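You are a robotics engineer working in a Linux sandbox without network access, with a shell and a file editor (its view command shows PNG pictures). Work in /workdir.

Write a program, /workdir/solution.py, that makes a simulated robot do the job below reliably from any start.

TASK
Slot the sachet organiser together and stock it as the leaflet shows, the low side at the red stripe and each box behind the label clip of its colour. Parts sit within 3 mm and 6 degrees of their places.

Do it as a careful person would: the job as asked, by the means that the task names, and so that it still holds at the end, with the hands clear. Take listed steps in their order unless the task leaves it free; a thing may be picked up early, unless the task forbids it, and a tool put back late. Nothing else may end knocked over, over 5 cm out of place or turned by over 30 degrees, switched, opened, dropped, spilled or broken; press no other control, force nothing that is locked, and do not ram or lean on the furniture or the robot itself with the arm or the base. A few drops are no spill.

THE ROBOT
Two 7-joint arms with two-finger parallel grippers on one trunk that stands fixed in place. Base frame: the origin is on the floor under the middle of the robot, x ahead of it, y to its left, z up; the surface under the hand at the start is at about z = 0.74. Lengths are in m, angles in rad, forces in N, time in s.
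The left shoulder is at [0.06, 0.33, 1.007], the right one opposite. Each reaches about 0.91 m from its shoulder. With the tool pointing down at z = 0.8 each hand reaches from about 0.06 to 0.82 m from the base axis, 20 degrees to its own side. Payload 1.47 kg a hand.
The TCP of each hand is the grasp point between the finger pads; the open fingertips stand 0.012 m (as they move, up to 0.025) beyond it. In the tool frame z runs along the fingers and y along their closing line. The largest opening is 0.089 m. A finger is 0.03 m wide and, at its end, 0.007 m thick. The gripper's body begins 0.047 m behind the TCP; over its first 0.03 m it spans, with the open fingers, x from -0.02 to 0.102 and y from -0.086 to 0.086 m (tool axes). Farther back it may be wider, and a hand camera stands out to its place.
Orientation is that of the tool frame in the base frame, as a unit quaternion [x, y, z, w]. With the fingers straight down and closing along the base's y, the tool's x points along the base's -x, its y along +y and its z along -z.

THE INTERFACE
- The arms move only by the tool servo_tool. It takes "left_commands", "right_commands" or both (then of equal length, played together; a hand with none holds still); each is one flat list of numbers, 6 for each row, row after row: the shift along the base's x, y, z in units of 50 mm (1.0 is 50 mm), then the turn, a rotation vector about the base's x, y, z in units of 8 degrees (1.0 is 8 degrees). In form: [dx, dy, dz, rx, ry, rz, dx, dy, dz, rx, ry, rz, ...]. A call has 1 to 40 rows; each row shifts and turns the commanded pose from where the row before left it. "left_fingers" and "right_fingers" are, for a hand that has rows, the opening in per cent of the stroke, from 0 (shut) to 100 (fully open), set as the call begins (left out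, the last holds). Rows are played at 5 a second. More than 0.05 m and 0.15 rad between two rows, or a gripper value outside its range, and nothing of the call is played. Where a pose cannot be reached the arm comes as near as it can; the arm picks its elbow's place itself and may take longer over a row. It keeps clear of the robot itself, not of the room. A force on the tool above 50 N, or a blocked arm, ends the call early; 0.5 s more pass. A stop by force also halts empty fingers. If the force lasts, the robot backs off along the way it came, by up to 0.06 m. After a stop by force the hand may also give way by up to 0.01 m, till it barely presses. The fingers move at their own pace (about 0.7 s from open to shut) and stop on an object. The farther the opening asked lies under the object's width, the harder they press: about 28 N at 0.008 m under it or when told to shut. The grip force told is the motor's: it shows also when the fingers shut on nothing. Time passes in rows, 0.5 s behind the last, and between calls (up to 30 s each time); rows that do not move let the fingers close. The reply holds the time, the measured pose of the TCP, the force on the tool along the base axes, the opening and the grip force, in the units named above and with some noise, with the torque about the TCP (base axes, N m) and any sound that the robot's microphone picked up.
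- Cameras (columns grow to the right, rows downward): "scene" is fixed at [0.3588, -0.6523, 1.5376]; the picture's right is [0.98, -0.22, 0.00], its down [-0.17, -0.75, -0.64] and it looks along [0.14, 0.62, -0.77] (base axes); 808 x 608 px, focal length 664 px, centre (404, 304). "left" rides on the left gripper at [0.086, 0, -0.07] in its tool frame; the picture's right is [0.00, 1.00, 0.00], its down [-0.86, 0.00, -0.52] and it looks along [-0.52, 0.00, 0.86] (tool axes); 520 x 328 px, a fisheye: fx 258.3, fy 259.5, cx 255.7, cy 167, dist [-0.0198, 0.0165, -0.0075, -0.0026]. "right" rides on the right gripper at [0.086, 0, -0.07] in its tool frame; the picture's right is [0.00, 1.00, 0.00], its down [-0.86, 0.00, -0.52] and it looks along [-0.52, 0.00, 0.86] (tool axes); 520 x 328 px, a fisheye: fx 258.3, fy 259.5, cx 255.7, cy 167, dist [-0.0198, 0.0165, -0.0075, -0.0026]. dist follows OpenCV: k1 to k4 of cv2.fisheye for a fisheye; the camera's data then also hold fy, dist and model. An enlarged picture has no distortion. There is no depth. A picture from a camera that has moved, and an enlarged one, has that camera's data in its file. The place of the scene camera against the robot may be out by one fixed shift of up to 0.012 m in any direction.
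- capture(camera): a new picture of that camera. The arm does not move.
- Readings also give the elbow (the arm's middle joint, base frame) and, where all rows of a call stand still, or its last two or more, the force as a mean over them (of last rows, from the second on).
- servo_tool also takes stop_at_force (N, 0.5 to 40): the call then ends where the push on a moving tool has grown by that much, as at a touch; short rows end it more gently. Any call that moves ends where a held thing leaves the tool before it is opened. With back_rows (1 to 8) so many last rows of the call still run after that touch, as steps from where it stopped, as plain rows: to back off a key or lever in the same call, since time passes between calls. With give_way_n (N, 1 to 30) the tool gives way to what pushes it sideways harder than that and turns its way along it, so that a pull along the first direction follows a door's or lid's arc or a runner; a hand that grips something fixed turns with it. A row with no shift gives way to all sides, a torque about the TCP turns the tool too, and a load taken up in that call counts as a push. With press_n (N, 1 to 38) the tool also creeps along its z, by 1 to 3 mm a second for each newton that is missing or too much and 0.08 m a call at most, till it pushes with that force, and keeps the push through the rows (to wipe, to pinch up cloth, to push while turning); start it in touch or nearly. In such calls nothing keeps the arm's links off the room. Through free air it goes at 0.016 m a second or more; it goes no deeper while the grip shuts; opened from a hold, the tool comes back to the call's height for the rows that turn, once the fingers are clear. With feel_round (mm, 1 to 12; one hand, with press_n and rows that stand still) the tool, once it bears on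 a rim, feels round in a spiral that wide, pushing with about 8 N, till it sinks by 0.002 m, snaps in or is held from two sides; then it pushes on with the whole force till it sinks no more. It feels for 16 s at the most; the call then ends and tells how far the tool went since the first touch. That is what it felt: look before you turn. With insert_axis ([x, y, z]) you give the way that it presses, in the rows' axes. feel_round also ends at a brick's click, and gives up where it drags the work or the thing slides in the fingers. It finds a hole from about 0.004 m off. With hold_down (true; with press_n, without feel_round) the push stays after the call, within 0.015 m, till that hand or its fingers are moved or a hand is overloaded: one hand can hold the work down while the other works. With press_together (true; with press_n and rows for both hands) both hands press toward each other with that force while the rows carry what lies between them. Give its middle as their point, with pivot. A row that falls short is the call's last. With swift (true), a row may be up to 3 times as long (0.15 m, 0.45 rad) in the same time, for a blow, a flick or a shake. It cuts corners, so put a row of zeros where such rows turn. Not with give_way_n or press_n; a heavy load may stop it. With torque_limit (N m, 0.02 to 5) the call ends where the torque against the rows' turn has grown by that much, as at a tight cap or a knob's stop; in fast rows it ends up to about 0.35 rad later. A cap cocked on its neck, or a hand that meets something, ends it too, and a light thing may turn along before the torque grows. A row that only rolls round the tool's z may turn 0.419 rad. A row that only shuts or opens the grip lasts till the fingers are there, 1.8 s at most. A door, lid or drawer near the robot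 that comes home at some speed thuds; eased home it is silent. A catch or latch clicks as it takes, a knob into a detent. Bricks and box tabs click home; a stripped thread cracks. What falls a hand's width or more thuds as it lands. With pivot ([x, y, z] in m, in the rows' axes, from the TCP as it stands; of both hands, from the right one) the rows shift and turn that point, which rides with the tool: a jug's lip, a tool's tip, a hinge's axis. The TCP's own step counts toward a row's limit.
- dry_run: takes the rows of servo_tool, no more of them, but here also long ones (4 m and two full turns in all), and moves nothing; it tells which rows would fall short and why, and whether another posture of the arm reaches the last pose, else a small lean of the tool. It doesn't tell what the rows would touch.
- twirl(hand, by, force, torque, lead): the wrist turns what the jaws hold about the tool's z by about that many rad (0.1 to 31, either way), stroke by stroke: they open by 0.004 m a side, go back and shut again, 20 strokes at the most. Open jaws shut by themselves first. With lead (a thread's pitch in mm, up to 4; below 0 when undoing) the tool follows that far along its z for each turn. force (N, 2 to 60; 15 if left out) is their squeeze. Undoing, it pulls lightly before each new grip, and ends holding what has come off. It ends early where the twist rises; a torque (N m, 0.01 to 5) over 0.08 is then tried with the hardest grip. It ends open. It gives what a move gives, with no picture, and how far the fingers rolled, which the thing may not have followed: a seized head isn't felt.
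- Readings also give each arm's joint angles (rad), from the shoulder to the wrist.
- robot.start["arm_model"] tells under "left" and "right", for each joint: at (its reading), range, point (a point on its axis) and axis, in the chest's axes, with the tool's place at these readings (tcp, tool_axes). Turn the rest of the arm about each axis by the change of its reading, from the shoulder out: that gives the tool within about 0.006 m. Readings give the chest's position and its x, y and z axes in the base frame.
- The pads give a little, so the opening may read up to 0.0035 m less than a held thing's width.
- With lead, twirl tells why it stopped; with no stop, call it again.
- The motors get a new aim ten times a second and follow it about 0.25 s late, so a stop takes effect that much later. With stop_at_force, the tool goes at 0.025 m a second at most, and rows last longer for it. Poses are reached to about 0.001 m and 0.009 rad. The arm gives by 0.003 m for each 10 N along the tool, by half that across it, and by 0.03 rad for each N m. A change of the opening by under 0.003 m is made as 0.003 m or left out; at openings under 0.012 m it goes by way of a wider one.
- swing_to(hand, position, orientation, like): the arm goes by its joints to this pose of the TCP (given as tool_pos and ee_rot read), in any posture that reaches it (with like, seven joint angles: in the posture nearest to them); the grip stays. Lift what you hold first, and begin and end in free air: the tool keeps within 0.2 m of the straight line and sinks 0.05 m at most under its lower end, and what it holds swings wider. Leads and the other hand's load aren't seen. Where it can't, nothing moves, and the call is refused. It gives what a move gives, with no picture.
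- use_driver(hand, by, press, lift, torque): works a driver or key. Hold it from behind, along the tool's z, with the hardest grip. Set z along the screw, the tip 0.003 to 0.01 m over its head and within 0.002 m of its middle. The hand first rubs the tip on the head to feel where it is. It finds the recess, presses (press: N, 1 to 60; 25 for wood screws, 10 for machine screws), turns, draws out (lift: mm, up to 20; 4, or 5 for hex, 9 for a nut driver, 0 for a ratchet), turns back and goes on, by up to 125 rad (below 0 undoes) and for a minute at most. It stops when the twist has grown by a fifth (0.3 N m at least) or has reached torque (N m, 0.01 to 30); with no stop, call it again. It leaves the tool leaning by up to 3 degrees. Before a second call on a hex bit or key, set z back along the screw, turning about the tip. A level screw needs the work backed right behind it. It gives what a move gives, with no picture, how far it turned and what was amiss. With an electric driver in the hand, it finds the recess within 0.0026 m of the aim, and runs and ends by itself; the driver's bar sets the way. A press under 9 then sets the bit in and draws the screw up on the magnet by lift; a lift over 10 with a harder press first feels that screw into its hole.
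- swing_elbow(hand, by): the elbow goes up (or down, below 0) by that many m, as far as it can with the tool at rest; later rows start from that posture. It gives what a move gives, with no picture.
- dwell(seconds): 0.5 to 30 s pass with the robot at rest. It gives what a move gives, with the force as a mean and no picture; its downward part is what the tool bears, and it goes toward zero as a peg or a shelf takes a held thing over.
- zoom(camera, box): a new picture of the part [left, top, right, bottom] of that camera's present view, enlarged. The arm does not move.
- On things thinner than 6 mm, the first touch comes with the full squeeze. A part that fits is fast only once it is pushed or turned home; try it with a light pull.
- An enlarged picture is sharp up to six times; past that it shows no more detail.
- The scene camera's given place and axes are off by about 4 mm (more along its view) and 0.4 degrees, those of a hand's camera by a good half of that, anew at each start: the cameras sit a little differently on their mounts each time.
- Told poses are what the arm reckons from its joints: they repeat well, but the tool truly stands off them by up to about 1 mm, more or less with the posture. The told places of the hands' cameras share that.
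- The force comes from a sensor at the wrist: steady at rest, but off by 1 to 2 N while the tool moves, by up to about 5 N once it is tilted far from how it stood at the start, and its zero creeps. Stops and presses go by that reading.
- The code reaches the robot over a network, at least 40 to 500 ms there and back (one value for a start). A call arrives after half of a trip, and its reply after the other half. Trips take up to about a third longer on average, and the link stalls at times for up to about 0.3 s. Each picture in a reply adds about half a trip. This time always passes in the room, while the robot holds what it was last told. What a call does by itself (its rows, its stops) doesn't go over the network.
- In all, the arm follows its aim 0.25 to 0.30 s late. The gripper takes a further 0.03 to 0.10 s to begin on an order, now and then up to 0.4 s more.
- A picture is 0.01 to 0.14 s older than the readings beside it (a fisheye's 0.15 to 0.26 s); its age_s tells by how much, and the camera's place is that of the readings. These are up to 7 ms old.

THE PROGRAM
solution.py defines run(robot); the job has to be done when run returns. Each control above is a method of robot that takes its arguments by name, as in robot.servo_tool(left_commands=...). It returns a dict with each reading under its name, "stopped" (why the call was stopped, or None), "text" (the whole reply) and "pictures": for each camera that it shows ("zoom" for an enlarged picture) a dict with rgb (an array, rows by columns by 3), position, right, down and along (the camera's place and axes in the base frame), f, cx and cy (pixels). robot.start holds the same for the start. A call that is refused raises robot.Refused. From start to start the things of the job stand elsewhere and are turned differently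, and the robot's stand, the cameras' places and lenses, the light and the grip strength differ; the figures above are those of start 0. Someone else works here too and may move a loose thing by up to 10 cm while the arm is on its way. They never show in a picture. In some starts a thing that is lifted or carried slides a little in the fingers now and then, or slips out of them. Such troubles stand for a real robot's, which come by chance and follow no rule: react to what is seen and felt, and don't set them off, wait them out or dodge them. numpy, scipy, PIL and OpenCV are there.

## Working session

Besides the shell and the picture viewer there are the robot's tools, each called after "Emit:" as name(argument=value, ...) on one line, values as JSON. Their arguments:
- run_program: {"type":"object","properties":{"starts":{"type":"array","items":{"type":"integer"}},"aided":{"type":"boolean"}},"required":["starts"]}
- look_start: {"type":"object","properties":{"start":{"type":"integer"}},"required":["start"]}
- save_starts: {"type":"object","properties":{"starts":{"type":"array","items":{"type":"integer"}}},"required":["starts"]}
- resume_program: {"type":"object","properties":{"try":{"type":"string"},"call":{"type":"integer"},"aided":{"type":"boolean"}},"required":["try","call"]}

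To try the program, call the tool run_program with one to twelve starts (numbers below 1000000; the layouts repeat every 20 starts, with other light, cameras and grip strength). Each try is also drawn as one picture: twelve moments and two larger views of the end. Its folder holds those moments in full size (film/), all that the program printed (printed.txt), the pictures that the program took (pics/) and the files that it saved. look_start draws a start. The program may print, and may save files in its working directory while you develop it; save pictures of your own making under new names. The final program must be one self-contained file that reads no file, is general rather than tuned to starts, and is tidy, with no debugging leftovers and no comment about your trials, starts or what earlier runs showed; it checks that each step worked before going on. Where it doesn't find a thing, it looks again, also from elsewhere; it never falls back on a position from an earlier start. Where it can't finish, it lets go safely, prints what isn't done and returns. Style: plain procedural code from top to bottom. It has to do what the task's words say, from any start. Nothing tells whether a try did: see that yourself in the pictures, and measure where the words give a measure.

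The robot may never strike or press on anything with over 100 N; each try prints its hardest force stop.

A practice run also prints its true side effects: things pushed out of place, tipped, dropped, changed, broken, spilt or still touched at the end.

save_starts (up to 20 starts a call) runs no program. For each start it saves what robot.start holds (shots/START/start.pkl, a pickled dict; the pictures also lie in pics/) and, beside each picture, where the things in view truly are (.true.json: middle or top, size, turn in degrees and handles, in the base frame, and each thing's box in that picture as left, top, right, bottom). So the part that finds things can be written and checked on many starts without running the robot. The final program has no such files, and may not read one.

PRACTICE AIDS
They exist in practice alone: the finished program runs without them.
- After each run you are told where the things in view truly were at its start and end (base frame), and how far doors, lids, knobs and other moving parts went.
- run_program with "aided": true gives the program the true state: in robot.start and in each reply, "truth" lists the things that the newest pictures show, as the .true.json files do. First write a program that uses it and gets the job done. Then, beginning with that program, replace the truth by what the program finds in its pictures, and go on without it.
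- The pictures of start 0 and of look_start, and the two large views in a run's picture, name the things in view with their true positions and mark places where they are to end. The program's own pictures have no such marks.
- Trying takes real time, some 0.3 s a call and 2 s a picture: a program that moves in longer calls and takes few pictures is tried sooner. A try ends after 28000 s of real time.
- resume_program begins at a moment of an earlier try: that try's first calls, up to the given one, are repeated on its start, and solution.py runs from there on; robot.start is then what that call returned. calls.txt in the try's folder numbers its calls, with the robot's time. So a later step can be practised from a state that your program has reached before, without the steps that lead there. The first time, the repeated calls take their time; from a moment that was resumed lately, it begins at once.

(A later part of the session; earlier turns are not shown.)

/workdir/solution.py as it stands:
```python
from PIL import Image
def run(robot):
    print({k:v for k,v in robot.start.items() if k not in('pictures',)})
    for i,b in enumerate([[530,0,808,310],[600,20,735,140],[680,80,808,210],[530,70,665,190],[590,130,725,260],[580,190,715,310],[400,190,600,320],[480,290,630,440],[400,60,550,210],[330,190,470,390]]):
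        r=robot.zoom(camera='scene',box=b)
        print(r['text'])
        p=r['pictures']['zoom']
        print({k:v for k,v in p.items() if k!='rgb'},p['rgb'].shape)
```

View /workdir/pics/m0.png

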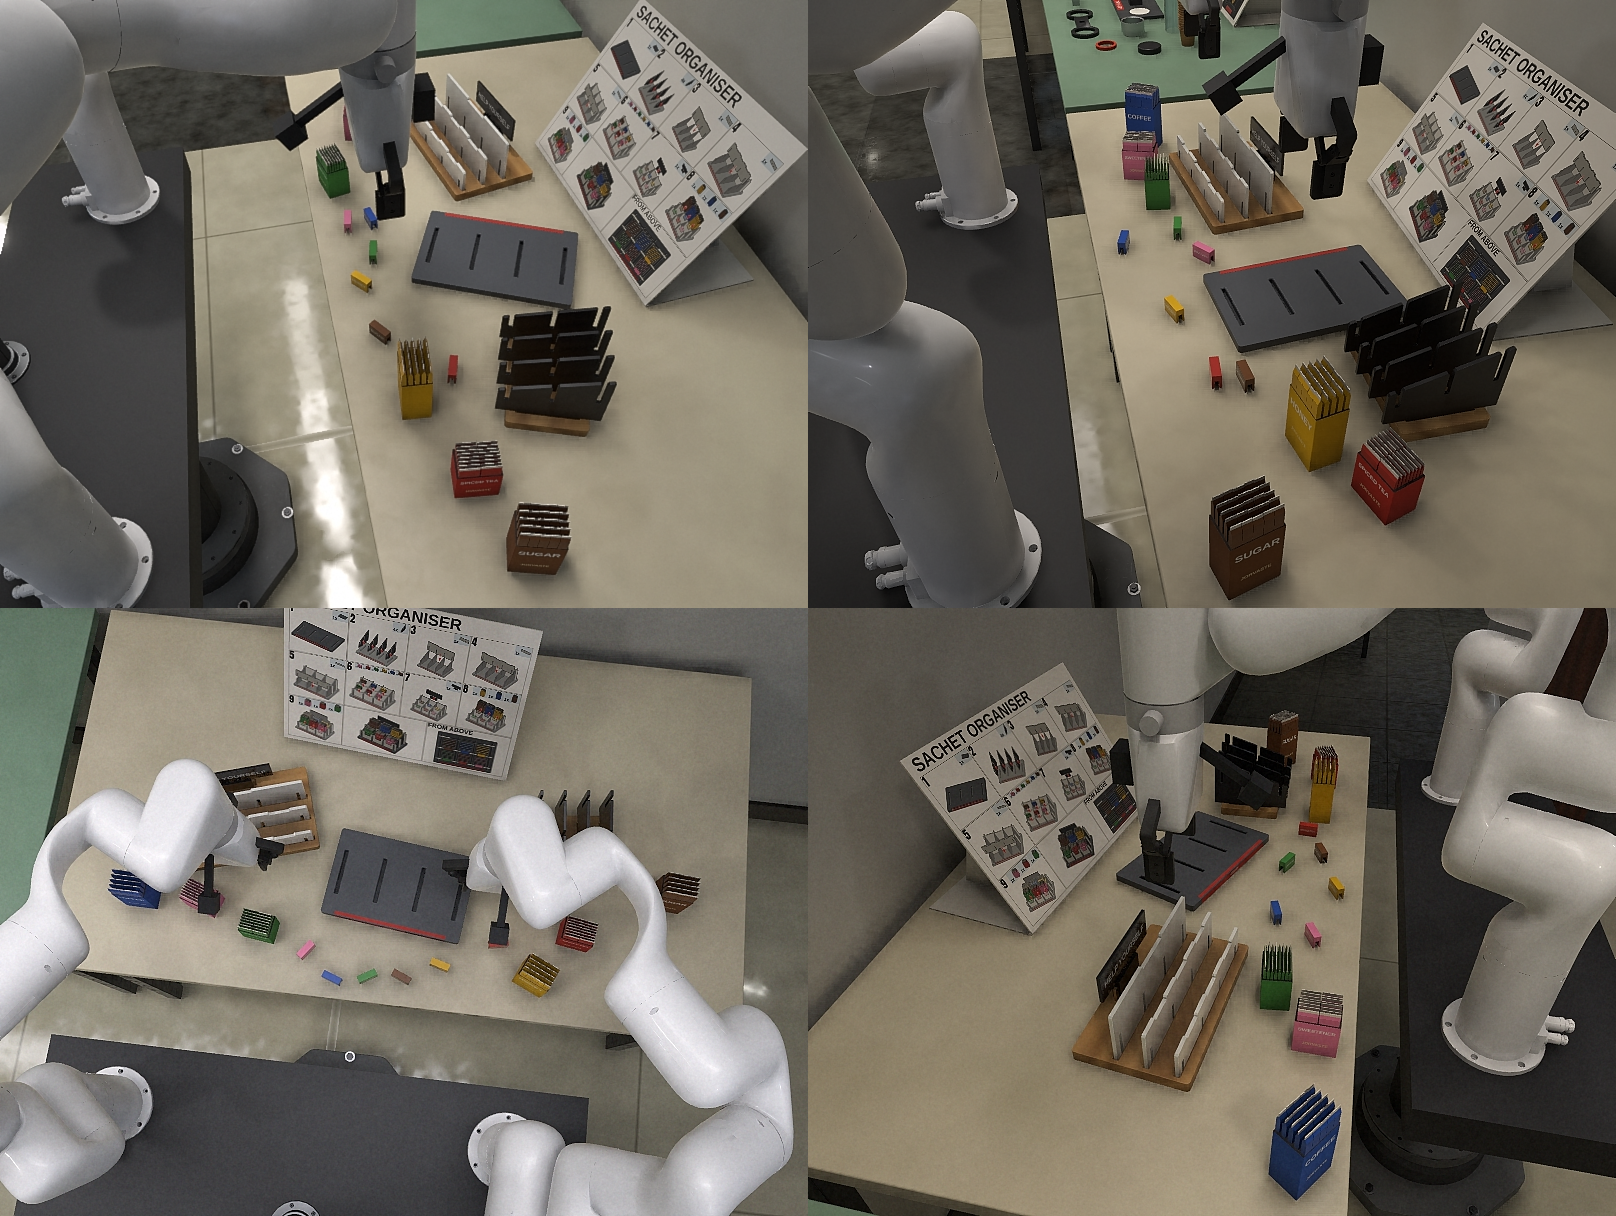

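View /workdir/pics/m1.png

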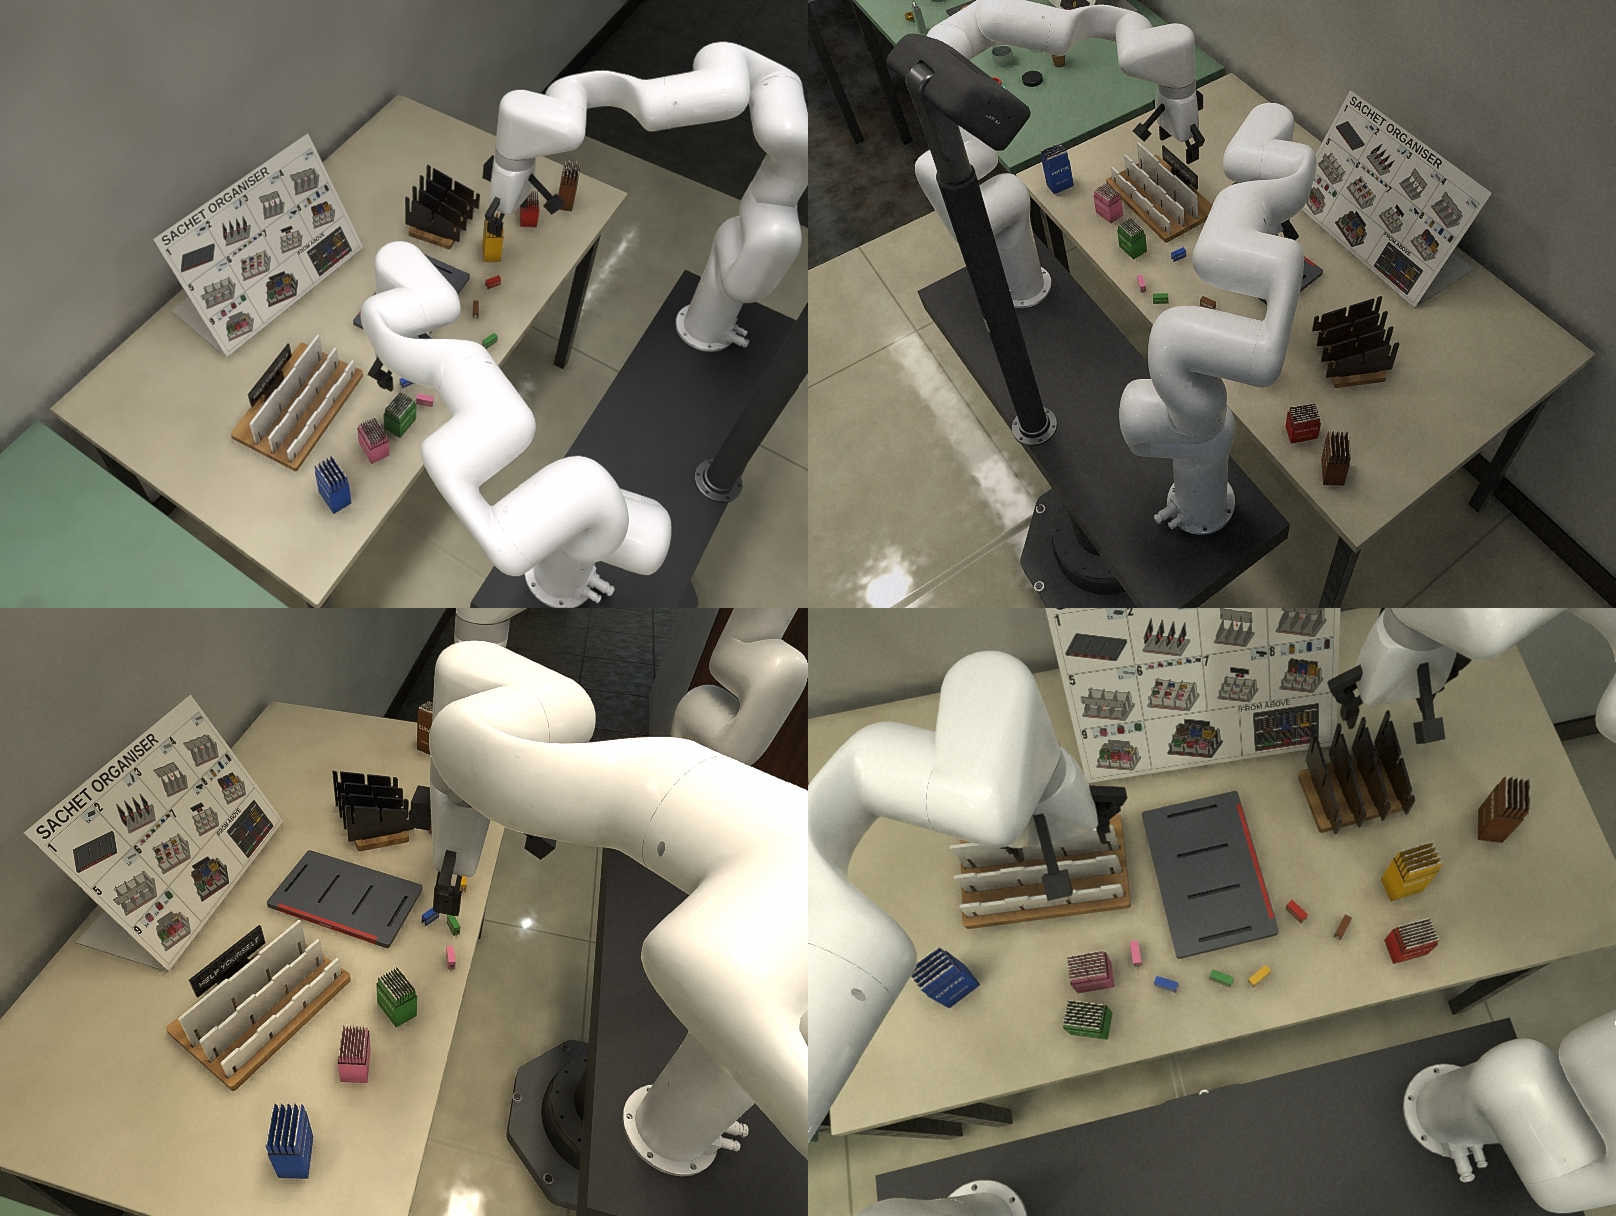

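View /workdir/pics/m2.png

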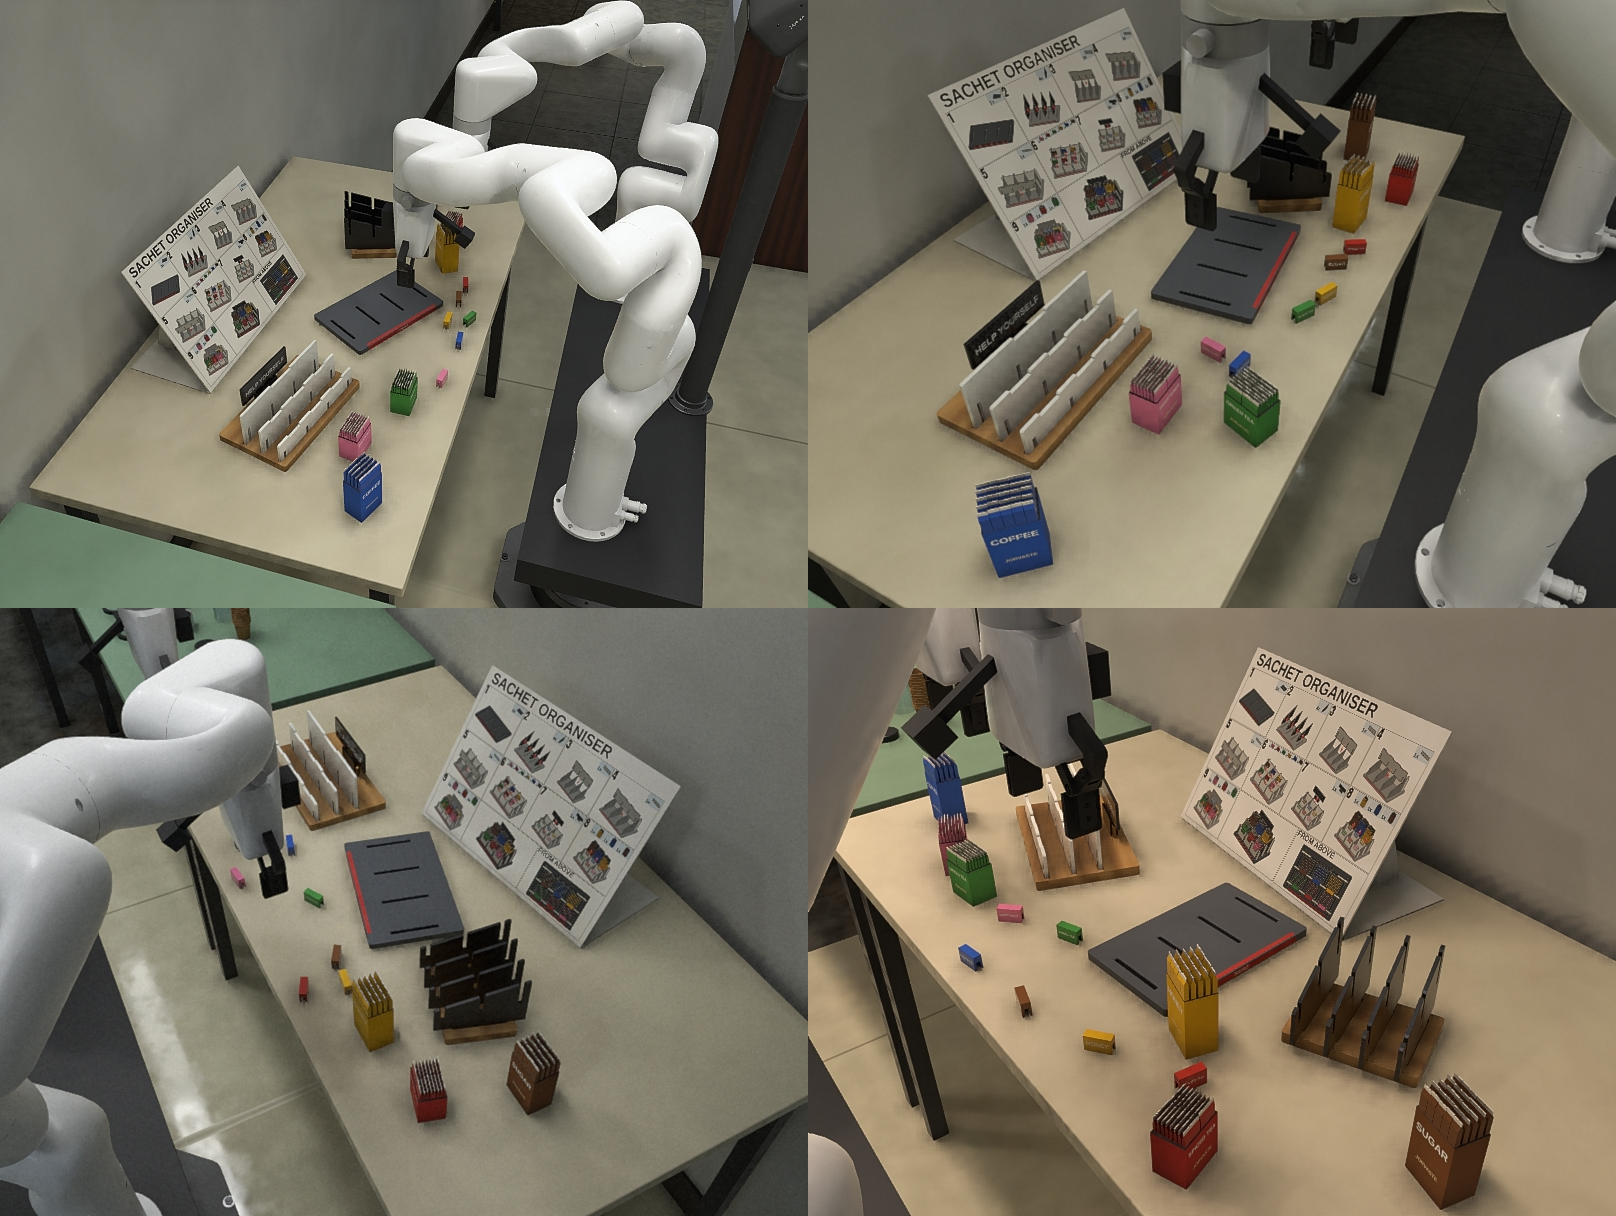

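View /workdir/pics/m3.png

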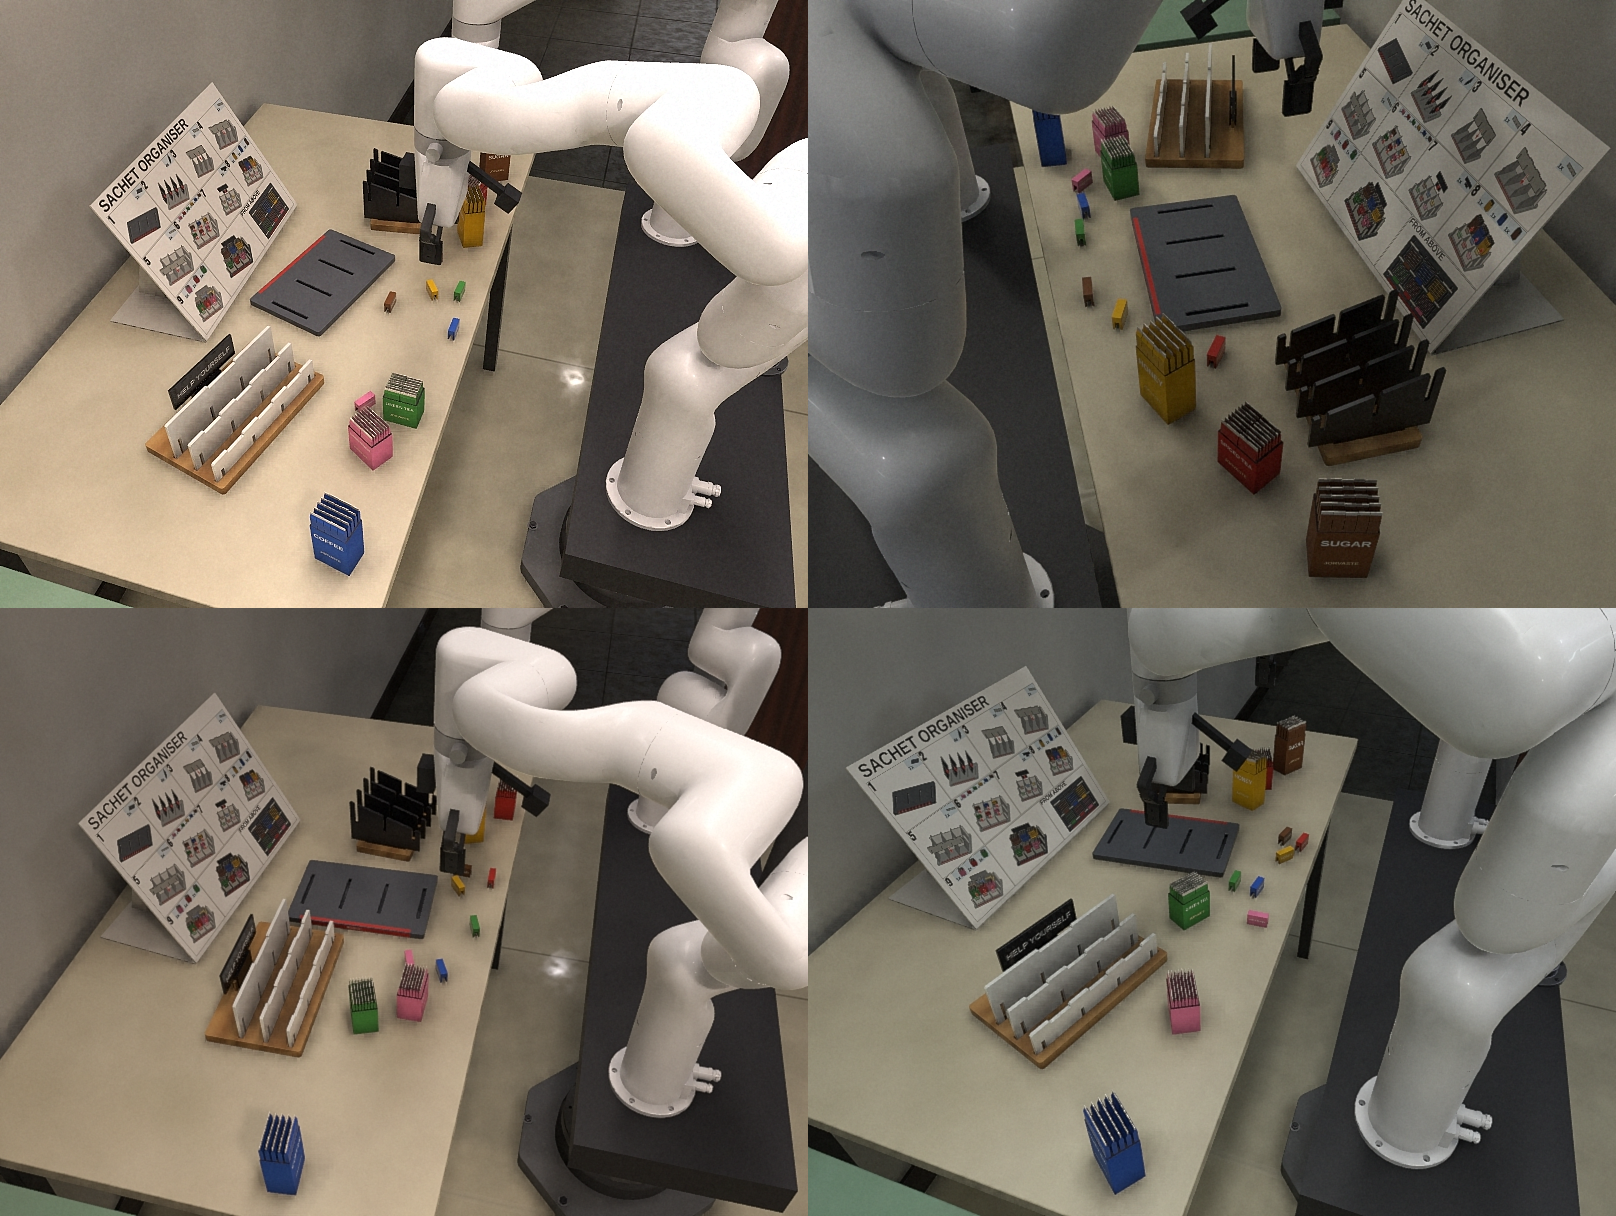

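View /workdir/pics/m4.png

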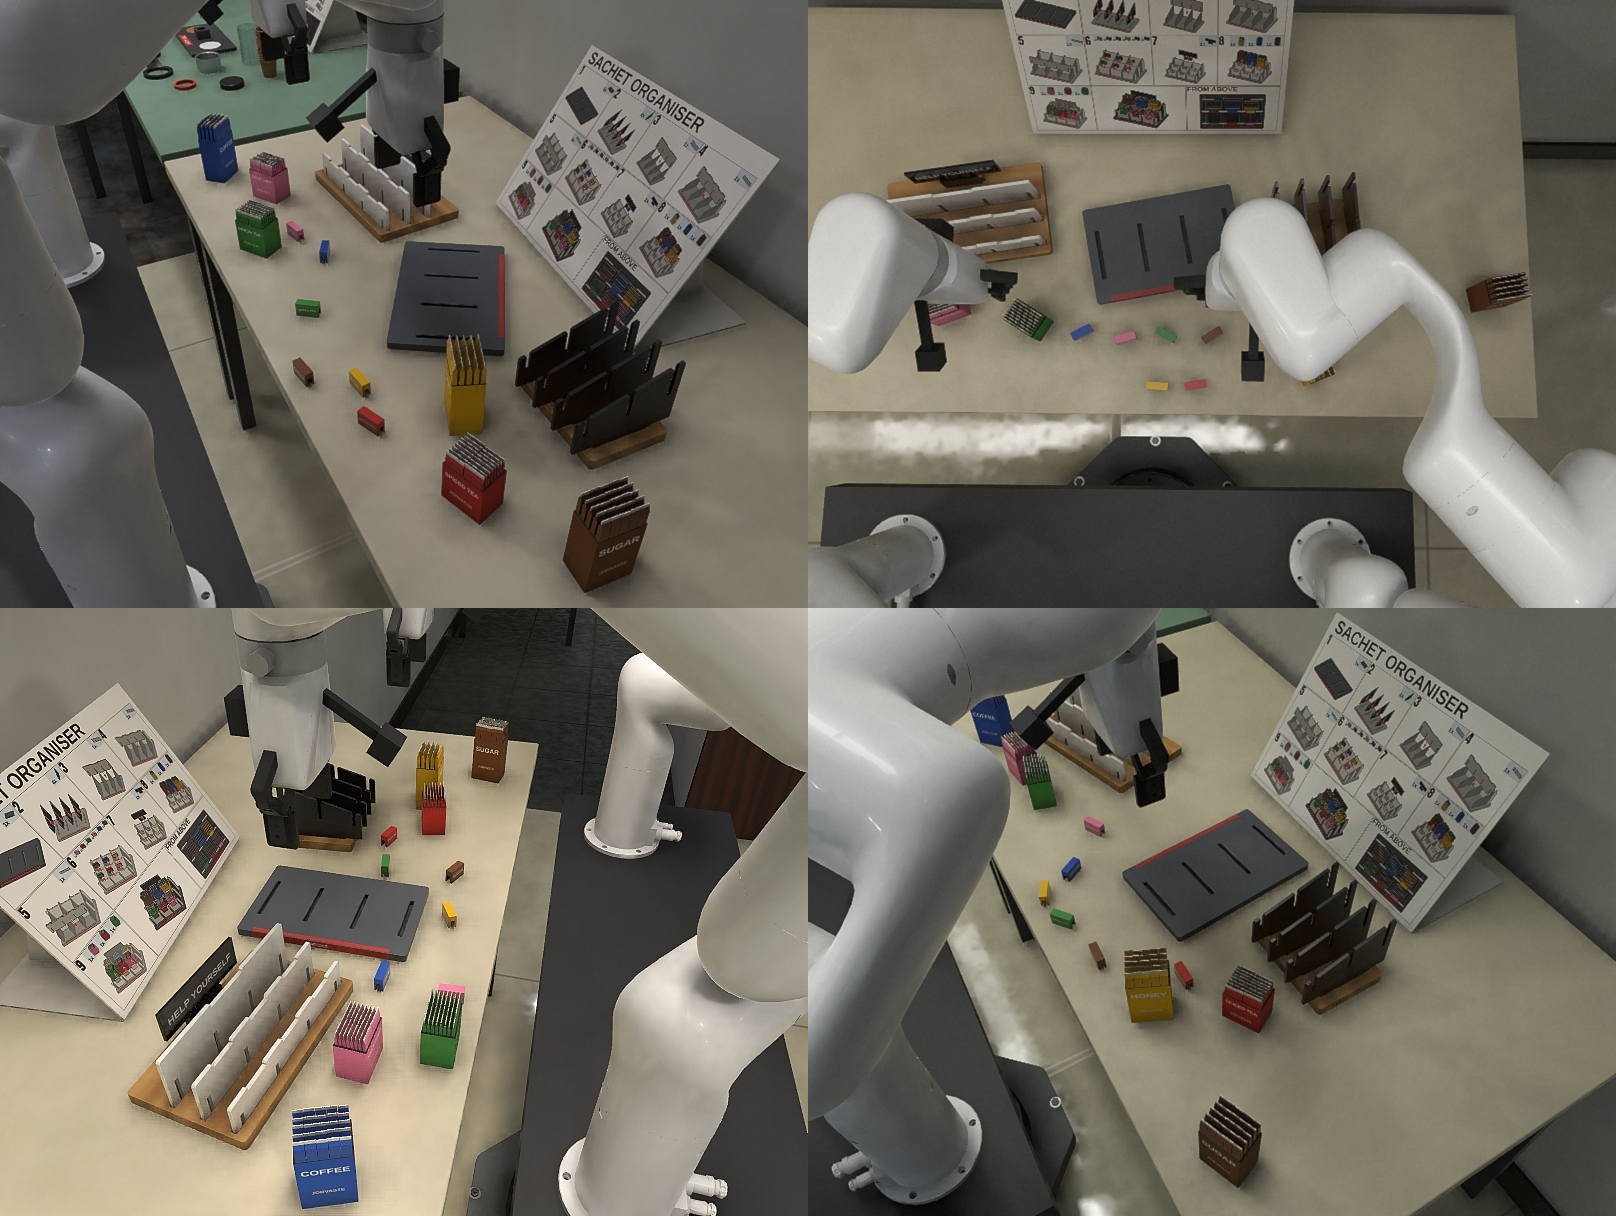

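```bash
mkdir -p /workdir/dev; cd /workdir; cat > dev/basic.py <<'EOF'
import numpy as np, time, os, pickle
from scipy.spatial.transform import Rotation as Rot
def down(yaw, tilt=0.0):
    """tool down; yaw = direction of tool x (camera side) in degrees; tilt about tool y"""
    c,s=np.cos(np.radians(yaw)),np.sin(np.radians(yaw))
    R=np.array([[c,s,0],[s,-c,0],[0,0,-1.]]).T
    return R@Rot.from_euler('y',tilt,degrees=True).as_matrix()
class Arm:
    def __init__(s,robot):
        s.r=robot; s.last=dict(robot.start)
    def pose(s,h):
        return np.array(s.last[h+'_tool_pos']),Rot.from_quat(s.last[h+'_ee_rot']).as_matrix()
    def go(s,h,p,R,step=0.04,hold=1,**kw):
        p0,R0=s.pose(h)
        rv=Rot.from_matrix(R@R0.T).as_rotvec(); d=np.array(p)-p0
        n=int(max(1,np.ceil(np.linalg.norm(d)/step),np.ceil(np.linalg.norm(rv)/0.13)))
        rows=[list(d/n/0.05)+list(np.degrees(rv)/n/8)]*n+[[0]*6]*hold
        t=time.time()
        r=s.r.servo_tool(**{h+'_commands':[float(x) for x in np.ravel(rows)]},**kw)
        s.last.update(r)
        p1,R1=s.pose(h)
        print('go',h,np.round(p,4),'err',np.round((p1-p)*1000,1),np.round(np.degrees(Rot.from_matrix(R1@R.T).as_rotvec()),2),'F',r.get(h+'_ft_force'),'w',r.get(h+'_width'),'q',r.get(h+'_joint angles'),r['stopped'],'t',r['time'],'real %.1f'%(time.time()-t))
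        return r
EOF
cat dev/basic.py > solution.py; cat >> solution.py <<'EOF'
def run(robot):
    print(os.getcwd(), os.path.exists('/workdir/dev'), os.cpu_count())
    a=Arm(robot)
    a.go('left',[0.35,0.45,1.1],down(180))
    r=a.go('right',[0.62,-0.03,1.10],down(180,20))
    print(r['text']); print(r.keys(), r['pictures'].keys())
    for cam,b in [('right',None),('right',[0,0,520,328]),('right',[130,82,390,246]),('right',[200,104,320,224])]:
        t=time.time()
        r=robot.zoom(camera=cam,box=b) if b else robot.capture(camera=cam)
        print(r['text'],r.keys())
        for k,p in r['pictures'].items():
            print(k,{k:v for k,v in p.items() if k!='rgb'},p['rgb'].shape, time.time()-t)
    r=robot.dry_run(right_commands=[4,0,0,0,0,0, 4,0,0,0,0,0]); print(r)
    r=robot.dry_run(right_commands=[0,0,0,0,0,5]*8); print(r)
EOF
```

```text
(no output)
```

Emit:
run_program(starts=[0])

```text
start 0: the program ran to its end; ended at 6 s after 8 calls; force stops 0; side effects: none; picture: runs/003_start0/film.png
truly, at the start (base frame, m): organiser base middle [0.66, 0.043, 0.747], turned 154.0 degrees; sloping wall middle [0.679, -0.14, 0.797], turned -111.0 degrees; sloping wall middle [0.665, -0.178, 0.797], turned -111.0 degrees; sloping wall middle [0.65, -0.215, 0.797], turned -111.0 degrees; sloping wall middle [0.636, -0.253, 0.797], turned -111.0 degrees; low rail middle [0.627, 0.323, 0.769], turned -80.0 degrees; medium rail middle [0.667, 0.33, 0.778], turned -80.0 degrees; tall rail middle [0.706, 0.338, 0.787], turned -80.0 degrees; green label clip middle [0.466, 0.095, 0.751], turned -103.0 degrees; green tea box middle [0.43, 0.283, 0.777], turned -77.0 degrees; red label clip middle [0.533, -0.153, 0.751], turned -109.0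 degrees; spiced tea box middle [0.517, -0.317, 0.777], turned -8.0 degrees; pink label clip middle [0.438, 0.176, 0.751], turned -101.0 degrees; sweetener box middle [0.498, 0.433, 0.777], turned -109.0 degrees; brown label clip middle [0.446, -0.067, 0.751], turned -56.0 degrees; sugar box middle [0.556, -0.421, 0.796], turned 163.0 degrees
truly, at the end (base frame, m): organiser base middle [0.66, 0.043, 0.747], turned 154.0 degrees; sloping wall middle [0.679, -0.14, 0.797], turned -111.0 degrees; sloping wall middle [0.665, -0.178, 0.797], turned -111.0 degrees; sloping wall middle [0.65, -0.215, 0.797], turned -111.0 degrees; sloping wall middle [0.636, -0.253, 0.797], turned -111.0 degrees; low rail middle [0.627, 0.323, 0.769], turned -80.0 degrees; medium rail middle [0.667, 0.33, 0.778], turned -80.0 degrees; tall rail middle [0.706, 0.338, 0.787], turned -80.0 degrees; green label clip middle [0.466, 0.095, 0.751], turned -103.0 degrees; green tea box middle [0.43, 0.283, 0.777], turned -77.0 degrees; red label clip middle [0.533, -0.153, 0.751], turned -109.0 degrees; spiced tea box middle [0.517, -0.317, 0.777], turned -8.0 degrees; pink label clip middle [0.438, 0.176, 0.751], turned -101.0 degrees; sweetener box middle [0.498, 0.433, 0.777], turned -109.0 degrees; brown label clip middle [0.446, -0.067, 0.751], turned -56.0 degrees; sugar box middle [0.556, -0.421, 0.796], turned 163.0 degrees
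tool's z of", 'chest position', 'chest axes', 'pictures']) dict_keys([])
taken dict_keys(['stopped', 'text', 'taken', 'pictures'])
right {'position': array([ 0.5005, -0.0455,  1.1703]), 'right': array([-4.0e-04,  1.0e+00,  3.3e-03]), 'down': array([ 9.531e-01, -6.000e-04,  3.028e-01]), 'along': array([ 0.3028,  0.0032, -0.9531]), 'f': 258.3, 'cx': 255.7, 'cy': 167.0, 'fy': 259.5, 'dist': array([-0.0198,  0.0165, -0.0075, -0.0026]), 'model': 'fisheye', 'age_s': 0.227} (328, 520, 3) 1.6214921474456787
0.47 times; it has an f, cx and cy of its own dict_keys(['stopped', 'text', '0.47 times; it has an f, cx and cy of its own', 'pictures'])
zoom {'position': array([ 0.5005, -0.0456,  1.1702]), 'right': array([-2.0e-04,  1.0e+00,  2.7e-03]), 'down': array([ 9.533e-01, -6.000e-04,  3.022e-01]), 'along': array([ 0.3022,  0.0026, -0.9533]), 'f': 121.2, 'cx': 259.8, 'cy': 259.8, 'age_s': 0.23} (520, 520, 3) 1.4905626773834229
1.74 times; it has an f, cx and cy of its own dict_keys(['stopped', 'text', '1.74 times; it has an f, cx and cy of its own', 'pictures'])
zoom {'position': array([ 0.5005, -0.0456,  1.1702]), 'right': array([-2.0e-04,  1.0e+00,  2.7e-03]), 'down': array([ 9.533e-01, -6.000e-04,  3.021e-01]), 'along': array([ 0.3021,  0.0026, -0.9533]), 'f': 449.6, 'cx': 249.3, 'cy': 266.4, 'age_s': 0.243} (520, 520, 3) 1.3952100276947021
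4.16 times; it has an f, cx and cy of its own dict_keys(['stopped', 'text', '4.16 times; it has an f, cx and cy of its own', 'pictures'])
zoom {'position': array([ 0.5004, -0.0455,  1.1702]), 'right': array([-2.0e-04,  1.0e+00,  2.7e-03]), 'down': array([ 9.533e-01, -6.000e-04,  3.022e-01]), 'along': array([ 0.3022,  0.0026, -0.9533]), 'f': 1074.3, 'cx': 240.6, 'cy': 273.2, 'age_s': 0.246} (520, 520, 3) 1.3882412910461426
{'stopped': None, 'text': 'right hand would fall short: row 1, 2 (row 1: the arm is stretched; short by 0.199 m and 0.0 rad; no clear posture reaches the last pose from here)', 'right hand would fall short': 'row 1, 2 (row 1: the arm is stretched; short by 0.199 m and 0.0 rad; no clear posture reaches the last pose from here)', 'pictures': {}}
{'stopped': None, 'text': 'right hand would fall short: row 1, 2, 3, 4, 5, 6 (row 1: the arm is stretched; short by 0.002 m and 0.628 rad; another posture of the arm reaches the last pose)', 'right hand would fall short': 'row 1, 2, 3, 4, 5, 6 (row 1: the arm is stretched; short by 0.002 m and 0.628 rad; another posture of the arm reaches the last pose)', 'pictures': {}}
```

```bash
cd /workdir; head -c 2500 runs/003_start0/printed.txt; cat runs/003_start0/calls.txt | cut -c1-200; ls runs/003_start0/pics
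```

```text
/workdir/runs/003_start0 True 2
go left [0.35 0.45 1.1 ] err [ 0.   0.  -0.1] [-0.11  0.    0.11] F [-0.1, 0.0, -0.3] w 0.089 q [1.107, -1.087, -0.752, 2.089, -0.695, 1.908, -2.712] None t 2.2 real 2.2
go right [ 0.62 -0.03  1.1 ] err [-52.5 -14.6 -18.6] [ 0.25 -6.45  0.07] F [-0.3, -0.3, -0.3] w 0.089 q [0.438, 0.867, 0.094, 0.387, 0.052, 2.094, -2.615] None t 3.9 real 2.4
time: 3.9
left_tool_pos: [0.3502, 0.4498, 1.0998]
left_ee_rot: [-0.002, 1.0, 0.0, 0.0]
left_ft_force: [0.2, 0.0, -0.1]
left_wrist_torque: [-0.01, 0.02, -0.01]
left_width: 0.089
left_gripper_force: 0.1
left_joint angles: [1.107, -1.086, -0.752, 2.089, -0.695, 1.908, -2.712]
left_elbow: [-0.016, 0.562, 1.1768]
right_tool_pos: [0.5675, -0.0446, 1.0814]
right_ee_rot: [-0.001, 0.993, 0.002, -0.118]
right_ft_force: [-0.3, -0.3, -0.3]
right_wrist_torque: [0.06, -0.06, -0.03]
right_width: 0.089
right_gripper_force: 0.1
right_joint angles: [0.438, 0.867, 0.094, 0.387, 0.052, 2.094, -2.615]
right_elbow: [0.291, -0.2159, 1.1561]
right hand out of reach, approached as far as the arm can: row 4 (row 4: the arm is stretched; short by 0.022 m and 0.035 rad)
right joints allow a turn about the tool's z of: [5.76, -0.524]
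chest position: [-0.0, -0.0002, 1.0071]
chest axes: [[1.0, 0.0, 0.0], [0.0, 1.0, 0.0], [0.0, 0.0, 1.0]]
dict_keys(['stopped', 'text', 'time', 'left_tool_pos', 'left_ee_rot', 'left_ft_force', 'left_wrist_torque', 'left_width', 'left_gripper_force', 'left_joint angles', 'left_elbow', 'right_tool_pos', 'right_ee_rot', 'right_ft_force', 'right_wrist_torque', 'right_width', 'right_gripper_force', 'right_joint angles', 'right_elbow', 'right hand out of reach, approached as far as the arm can', "right joints allow a turn about the tool's z of", 'chest position', 'chest axes', 'pictures']) dict_keys([])
taken dict_keys(['stopped', 'text', 'taken', 'pictures'])
right {'position': array([ 0.5005, -0.0455,  1.1703]), 'right': array([-4.0e-04,  1.0e+00,  3.3e-03]), 'down': array([ 9.531e-01, -6.000e-04,  3.028e-01]), 'along': array([ 0.3028,  0.0032, -0.9531]), 'f': 258.3, 'cx': 255.7, 'cy': 167.0, 'fy': 259.5, 'dist': array([-0.0198,  0.0165, -0.0075, -0.0026]), 'model': 'fisheye', 'age_s': 0.227} (328, 520, 3) 1.6214921474456787
0.47 times; it has an f, cx and cy of its own dict_keys(['stopped', 'text', '0.47 times; it has an f, cx and cy of its own', 'pictures'])
zoom {'position': array([ 0.5005, -0.0456,  1.1702]), 'right': array([-2.0e-04,  1.0e+00,  2.7e-03]), 'down': array([ 9.533e-01, -6.01 2.2 s servo_tool
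2 3.9 s servo_tool
3 4.1 s capture
4 4.4 s zoom
5 4.7 s zoom
6 5.0 s zoom
7 5.3 s dry_run
8 5.5 s dry_run
000_left.json
000_left.png
000_right.json
000_right.png
000_scene.json
000_scene.png
003_right.json
003_right.png
004_zoom.json
004_zoom.png
005_zoom.json
005_zoom.png
006_zoom.json
006_zoom.png
```

View /workdir/runs/003_start0/pics/003_zoom.png

```text
The path /workdir/runs/003_start0/pics/003_zoom.png does not exist. Please provide a valid path.
```

```bash
cd /workdir; cat > dev/tile.py <<'EOF'
import sys
from PIL import Image
def tile(files,cols,out,scale=1.0):
    ims=[Image.open(f).convert('RGB') if isinstance(f,str) else Image.fromarray(f) for f in files]
    w=max(i.width for i in ims);h=max(i.height for i in ims)
    rows=(len(ims)+cols-1)//cols
    W=Image.new('RGB',(w*cols,h*rows))
    for k,i in enumerate(ims): W.paste(i,((k%cols)*w,(k//cols)*h))
    if scale!=1: W=W.resize((int(W.width*scale),int(W.height*scale)),Image.LANCZOS)
    W.save(out)
if __name__=='__main__':
    tile(sys.argv[3:],int(sys.argv[1]),'/workdir/pics/t.png',float(sys.argv[2]))
EOF
python3 dev/tile.py 2 1 runs/003_start0/pics/00[3-6]*.png
```

```text
(no output)
```

View /workdir/pics/t.png

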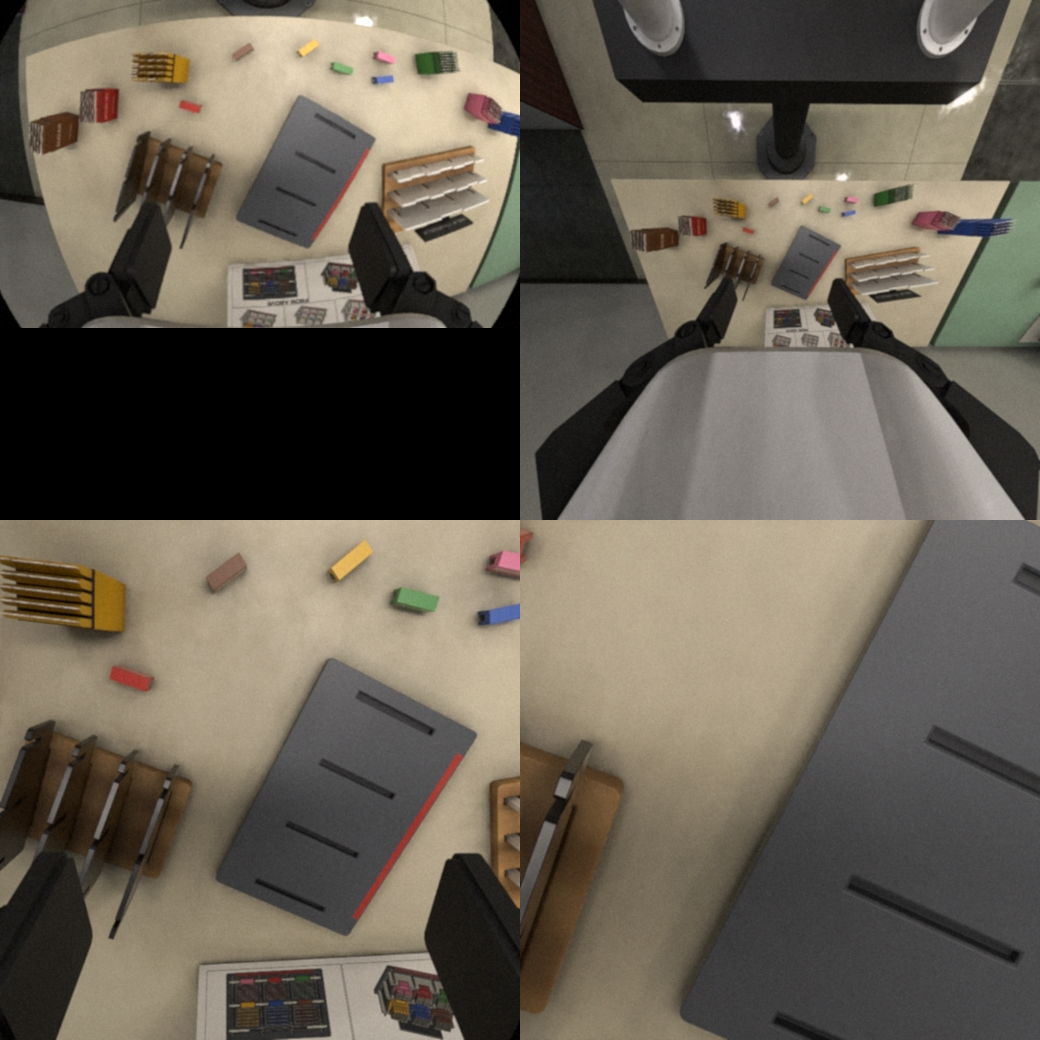

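```bash
cd /workdir; cat dev/basic.py > solution.py; cat >> solution.py <<'EOF'
def proj(p,X):
    d=np.array(X)-p['position']; z=d@p['along']
    return np.array([p['cx']+p['f']*(d@p['right'])/z,p['cy']+p['f']*(d@p['down'])/z])
def run(robot):
    a=Arm(robot); sc=robot.start['pictures']['scene']
    def zs(X,w):
        u=proj(sc,X); h=w*sc['f']/np.linalg.norm(np.array(X)-sc['position'])/2
        r=robot.zoom(camera='scene',box=[float(u[0]-h),float(u[1]-h*.75),float(u[0]+h),float(u[1]+h*.75)])
        print('   zoom',r['text'][:12],[(t['name'],t['centre'],t['size'],t['yaw'],t['tilt']) for t in r.get('truth',[])][:16])
    def face(X):
        v=np.array(X)-sc['position']; v/=np.linalg.norm(v)
        x=np.cross(v,[0,0,1.]); x/=np.linalg.norm(x)
        x=-x; y=v; z=np.cross(x,y)
        return np.array([x,y,z]).T
    zs([0.745,0.345,0.79],0.15)
    zs([0.45,0.0,0.75],0.15)
    a.go('left',[0.35,0.45,1.1],down(180))
    W=np.array([0.636,-0.253,0.0])
    a.go('right',W+[0,0,0.92],down(159),right_fingers=35)
    a.go('right',W+[0,0,0.815],down(159),step=0.02,stop_at_force=8)
    a.go('right',W+[0,0,0.815],down(159),right_fingers=0,hold=4)
    r=a.go('right',W+[0,0,0.84],down(159),step=0.005)
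    a.go('right',W+[0,0,0.97],down(159))
    robot.capture(camera='right')
    robot.zoom(camera='right',box=[130,90,390,327])
    X=np.array([0.56,-0.30,1.02]); R=face(X); print(R)
    a.go('right',X,R)
    c=X+R[:,2]*0.022
    zs(c,0.17)
    zs(c+R[:,0]*0.04,0.11); zs(c-R[:,0]*0.04,0.11)
    a.go('right',W+[0,0,0.97],down(159))
    a.go('right',W+[0,0,0.84],down(159))
    r=a.go('right',W+[0,0,0.812],down(159),step=0.005,stop_at_force=8); print(r['text'])
    a.go('right',a.pose('right')[0],down(159),right_fingers=35,hold=3)
    a.go('right',W+[0,0,1.0],down(159))
    # clip
    C=np.array([0.446,-0.067,0])
    a.go('right',C+[0,0,0.95],down(124))
    a.go('right',C+[0,0,0.77],down(124),right_fingers=40)
    a.go('right',C+[0,0,0.768],down(124),right_fingers=0,hold=4)
    a.go('right',C+[0,0,0.97],down(124))
    robot.capture(camera='right')
    robot.zoom(camera='right',box=[200,200,320,320])
    X=np.array([0.5,-0.35,1.05]); R=face(X)
    a.go('right',X,R); zs(X,0.08)
    R2=R@Rot.from_euler('z',90,degrees=True).as_matrix()
    a.go('right',X,R2); zs(X,0.08)
    a.go('right',X,R)
    a.go('right',C+[0,0,0.97],down(124))
    a.go('right',C+[0,0,0.769],down(124))
    a.go('right',C+[0,0,0.768],down(124),right_fingers=40,hold=3)
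    a.go('right',C+[0,0,0.97],down(124))
    a.go('right',[0.35,-0.55,1.0],down(150))
    for nm,P,yaw,z in [('low',[0.627,0.323],-80,0.79),('med',[0.667,0.330],-80,0.808),('tall',[0.706,0.338],-80,0.826),('head',[0.7455,0.345],-80,0.812)]:
        P=np.array(P+[0]); Rg=down(yaw)
        a.go('left',[0.6,0.33,0.97],Rg,left_fingers=35)
        a.go('left',P+[0,0,0.89],Rg)
        robot.zoom(camera='left',box=[130,90,390,327])
        a.go('left',P+[0,0,z],Rg,step=0.02,stop_at_force=8)
        a.go('left',P+[0,0,z],Rg,left_fingers=0,hold=4)
        a.go('left',P+[0,0,z+0.02],Rg,step=0.005)
        a.go('left',P+[0,0,0.89],Rg)
        a.go('left',[0.62,0.33,0.97],Rg)
        a.go('left',[0.5,0.1,1.0],down(-170))
        X=np.array([0.48,-0.1,1.0]); R=face(X)
        a.go('left',X,R)
        c=X+R[:,2]*0.03
        zs(c,0.27 if nm!='head' else 0.18); zs(c+R[:,0]*0.06,0.15)
        a.go('left',[0.5,0.1,1.0],down(-170))
        a.go('left',[0.62,0.33,0.97],Rg)
        a.go('left',P+[0,0,0.89],Rg)
        a.go('left',P+[0,0,z+0.02],Rg)
        r=a.go('left',P+[0,0,z-0.002],Rg,step=0.005,stop_at_force=8)
        a.go('left',a.pose('left')[0],Rg,left_fingers=35,hold=3)
        a.go('left',P+[0,0,0.89],Rg)
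EOF
```

```text
(no output)
```

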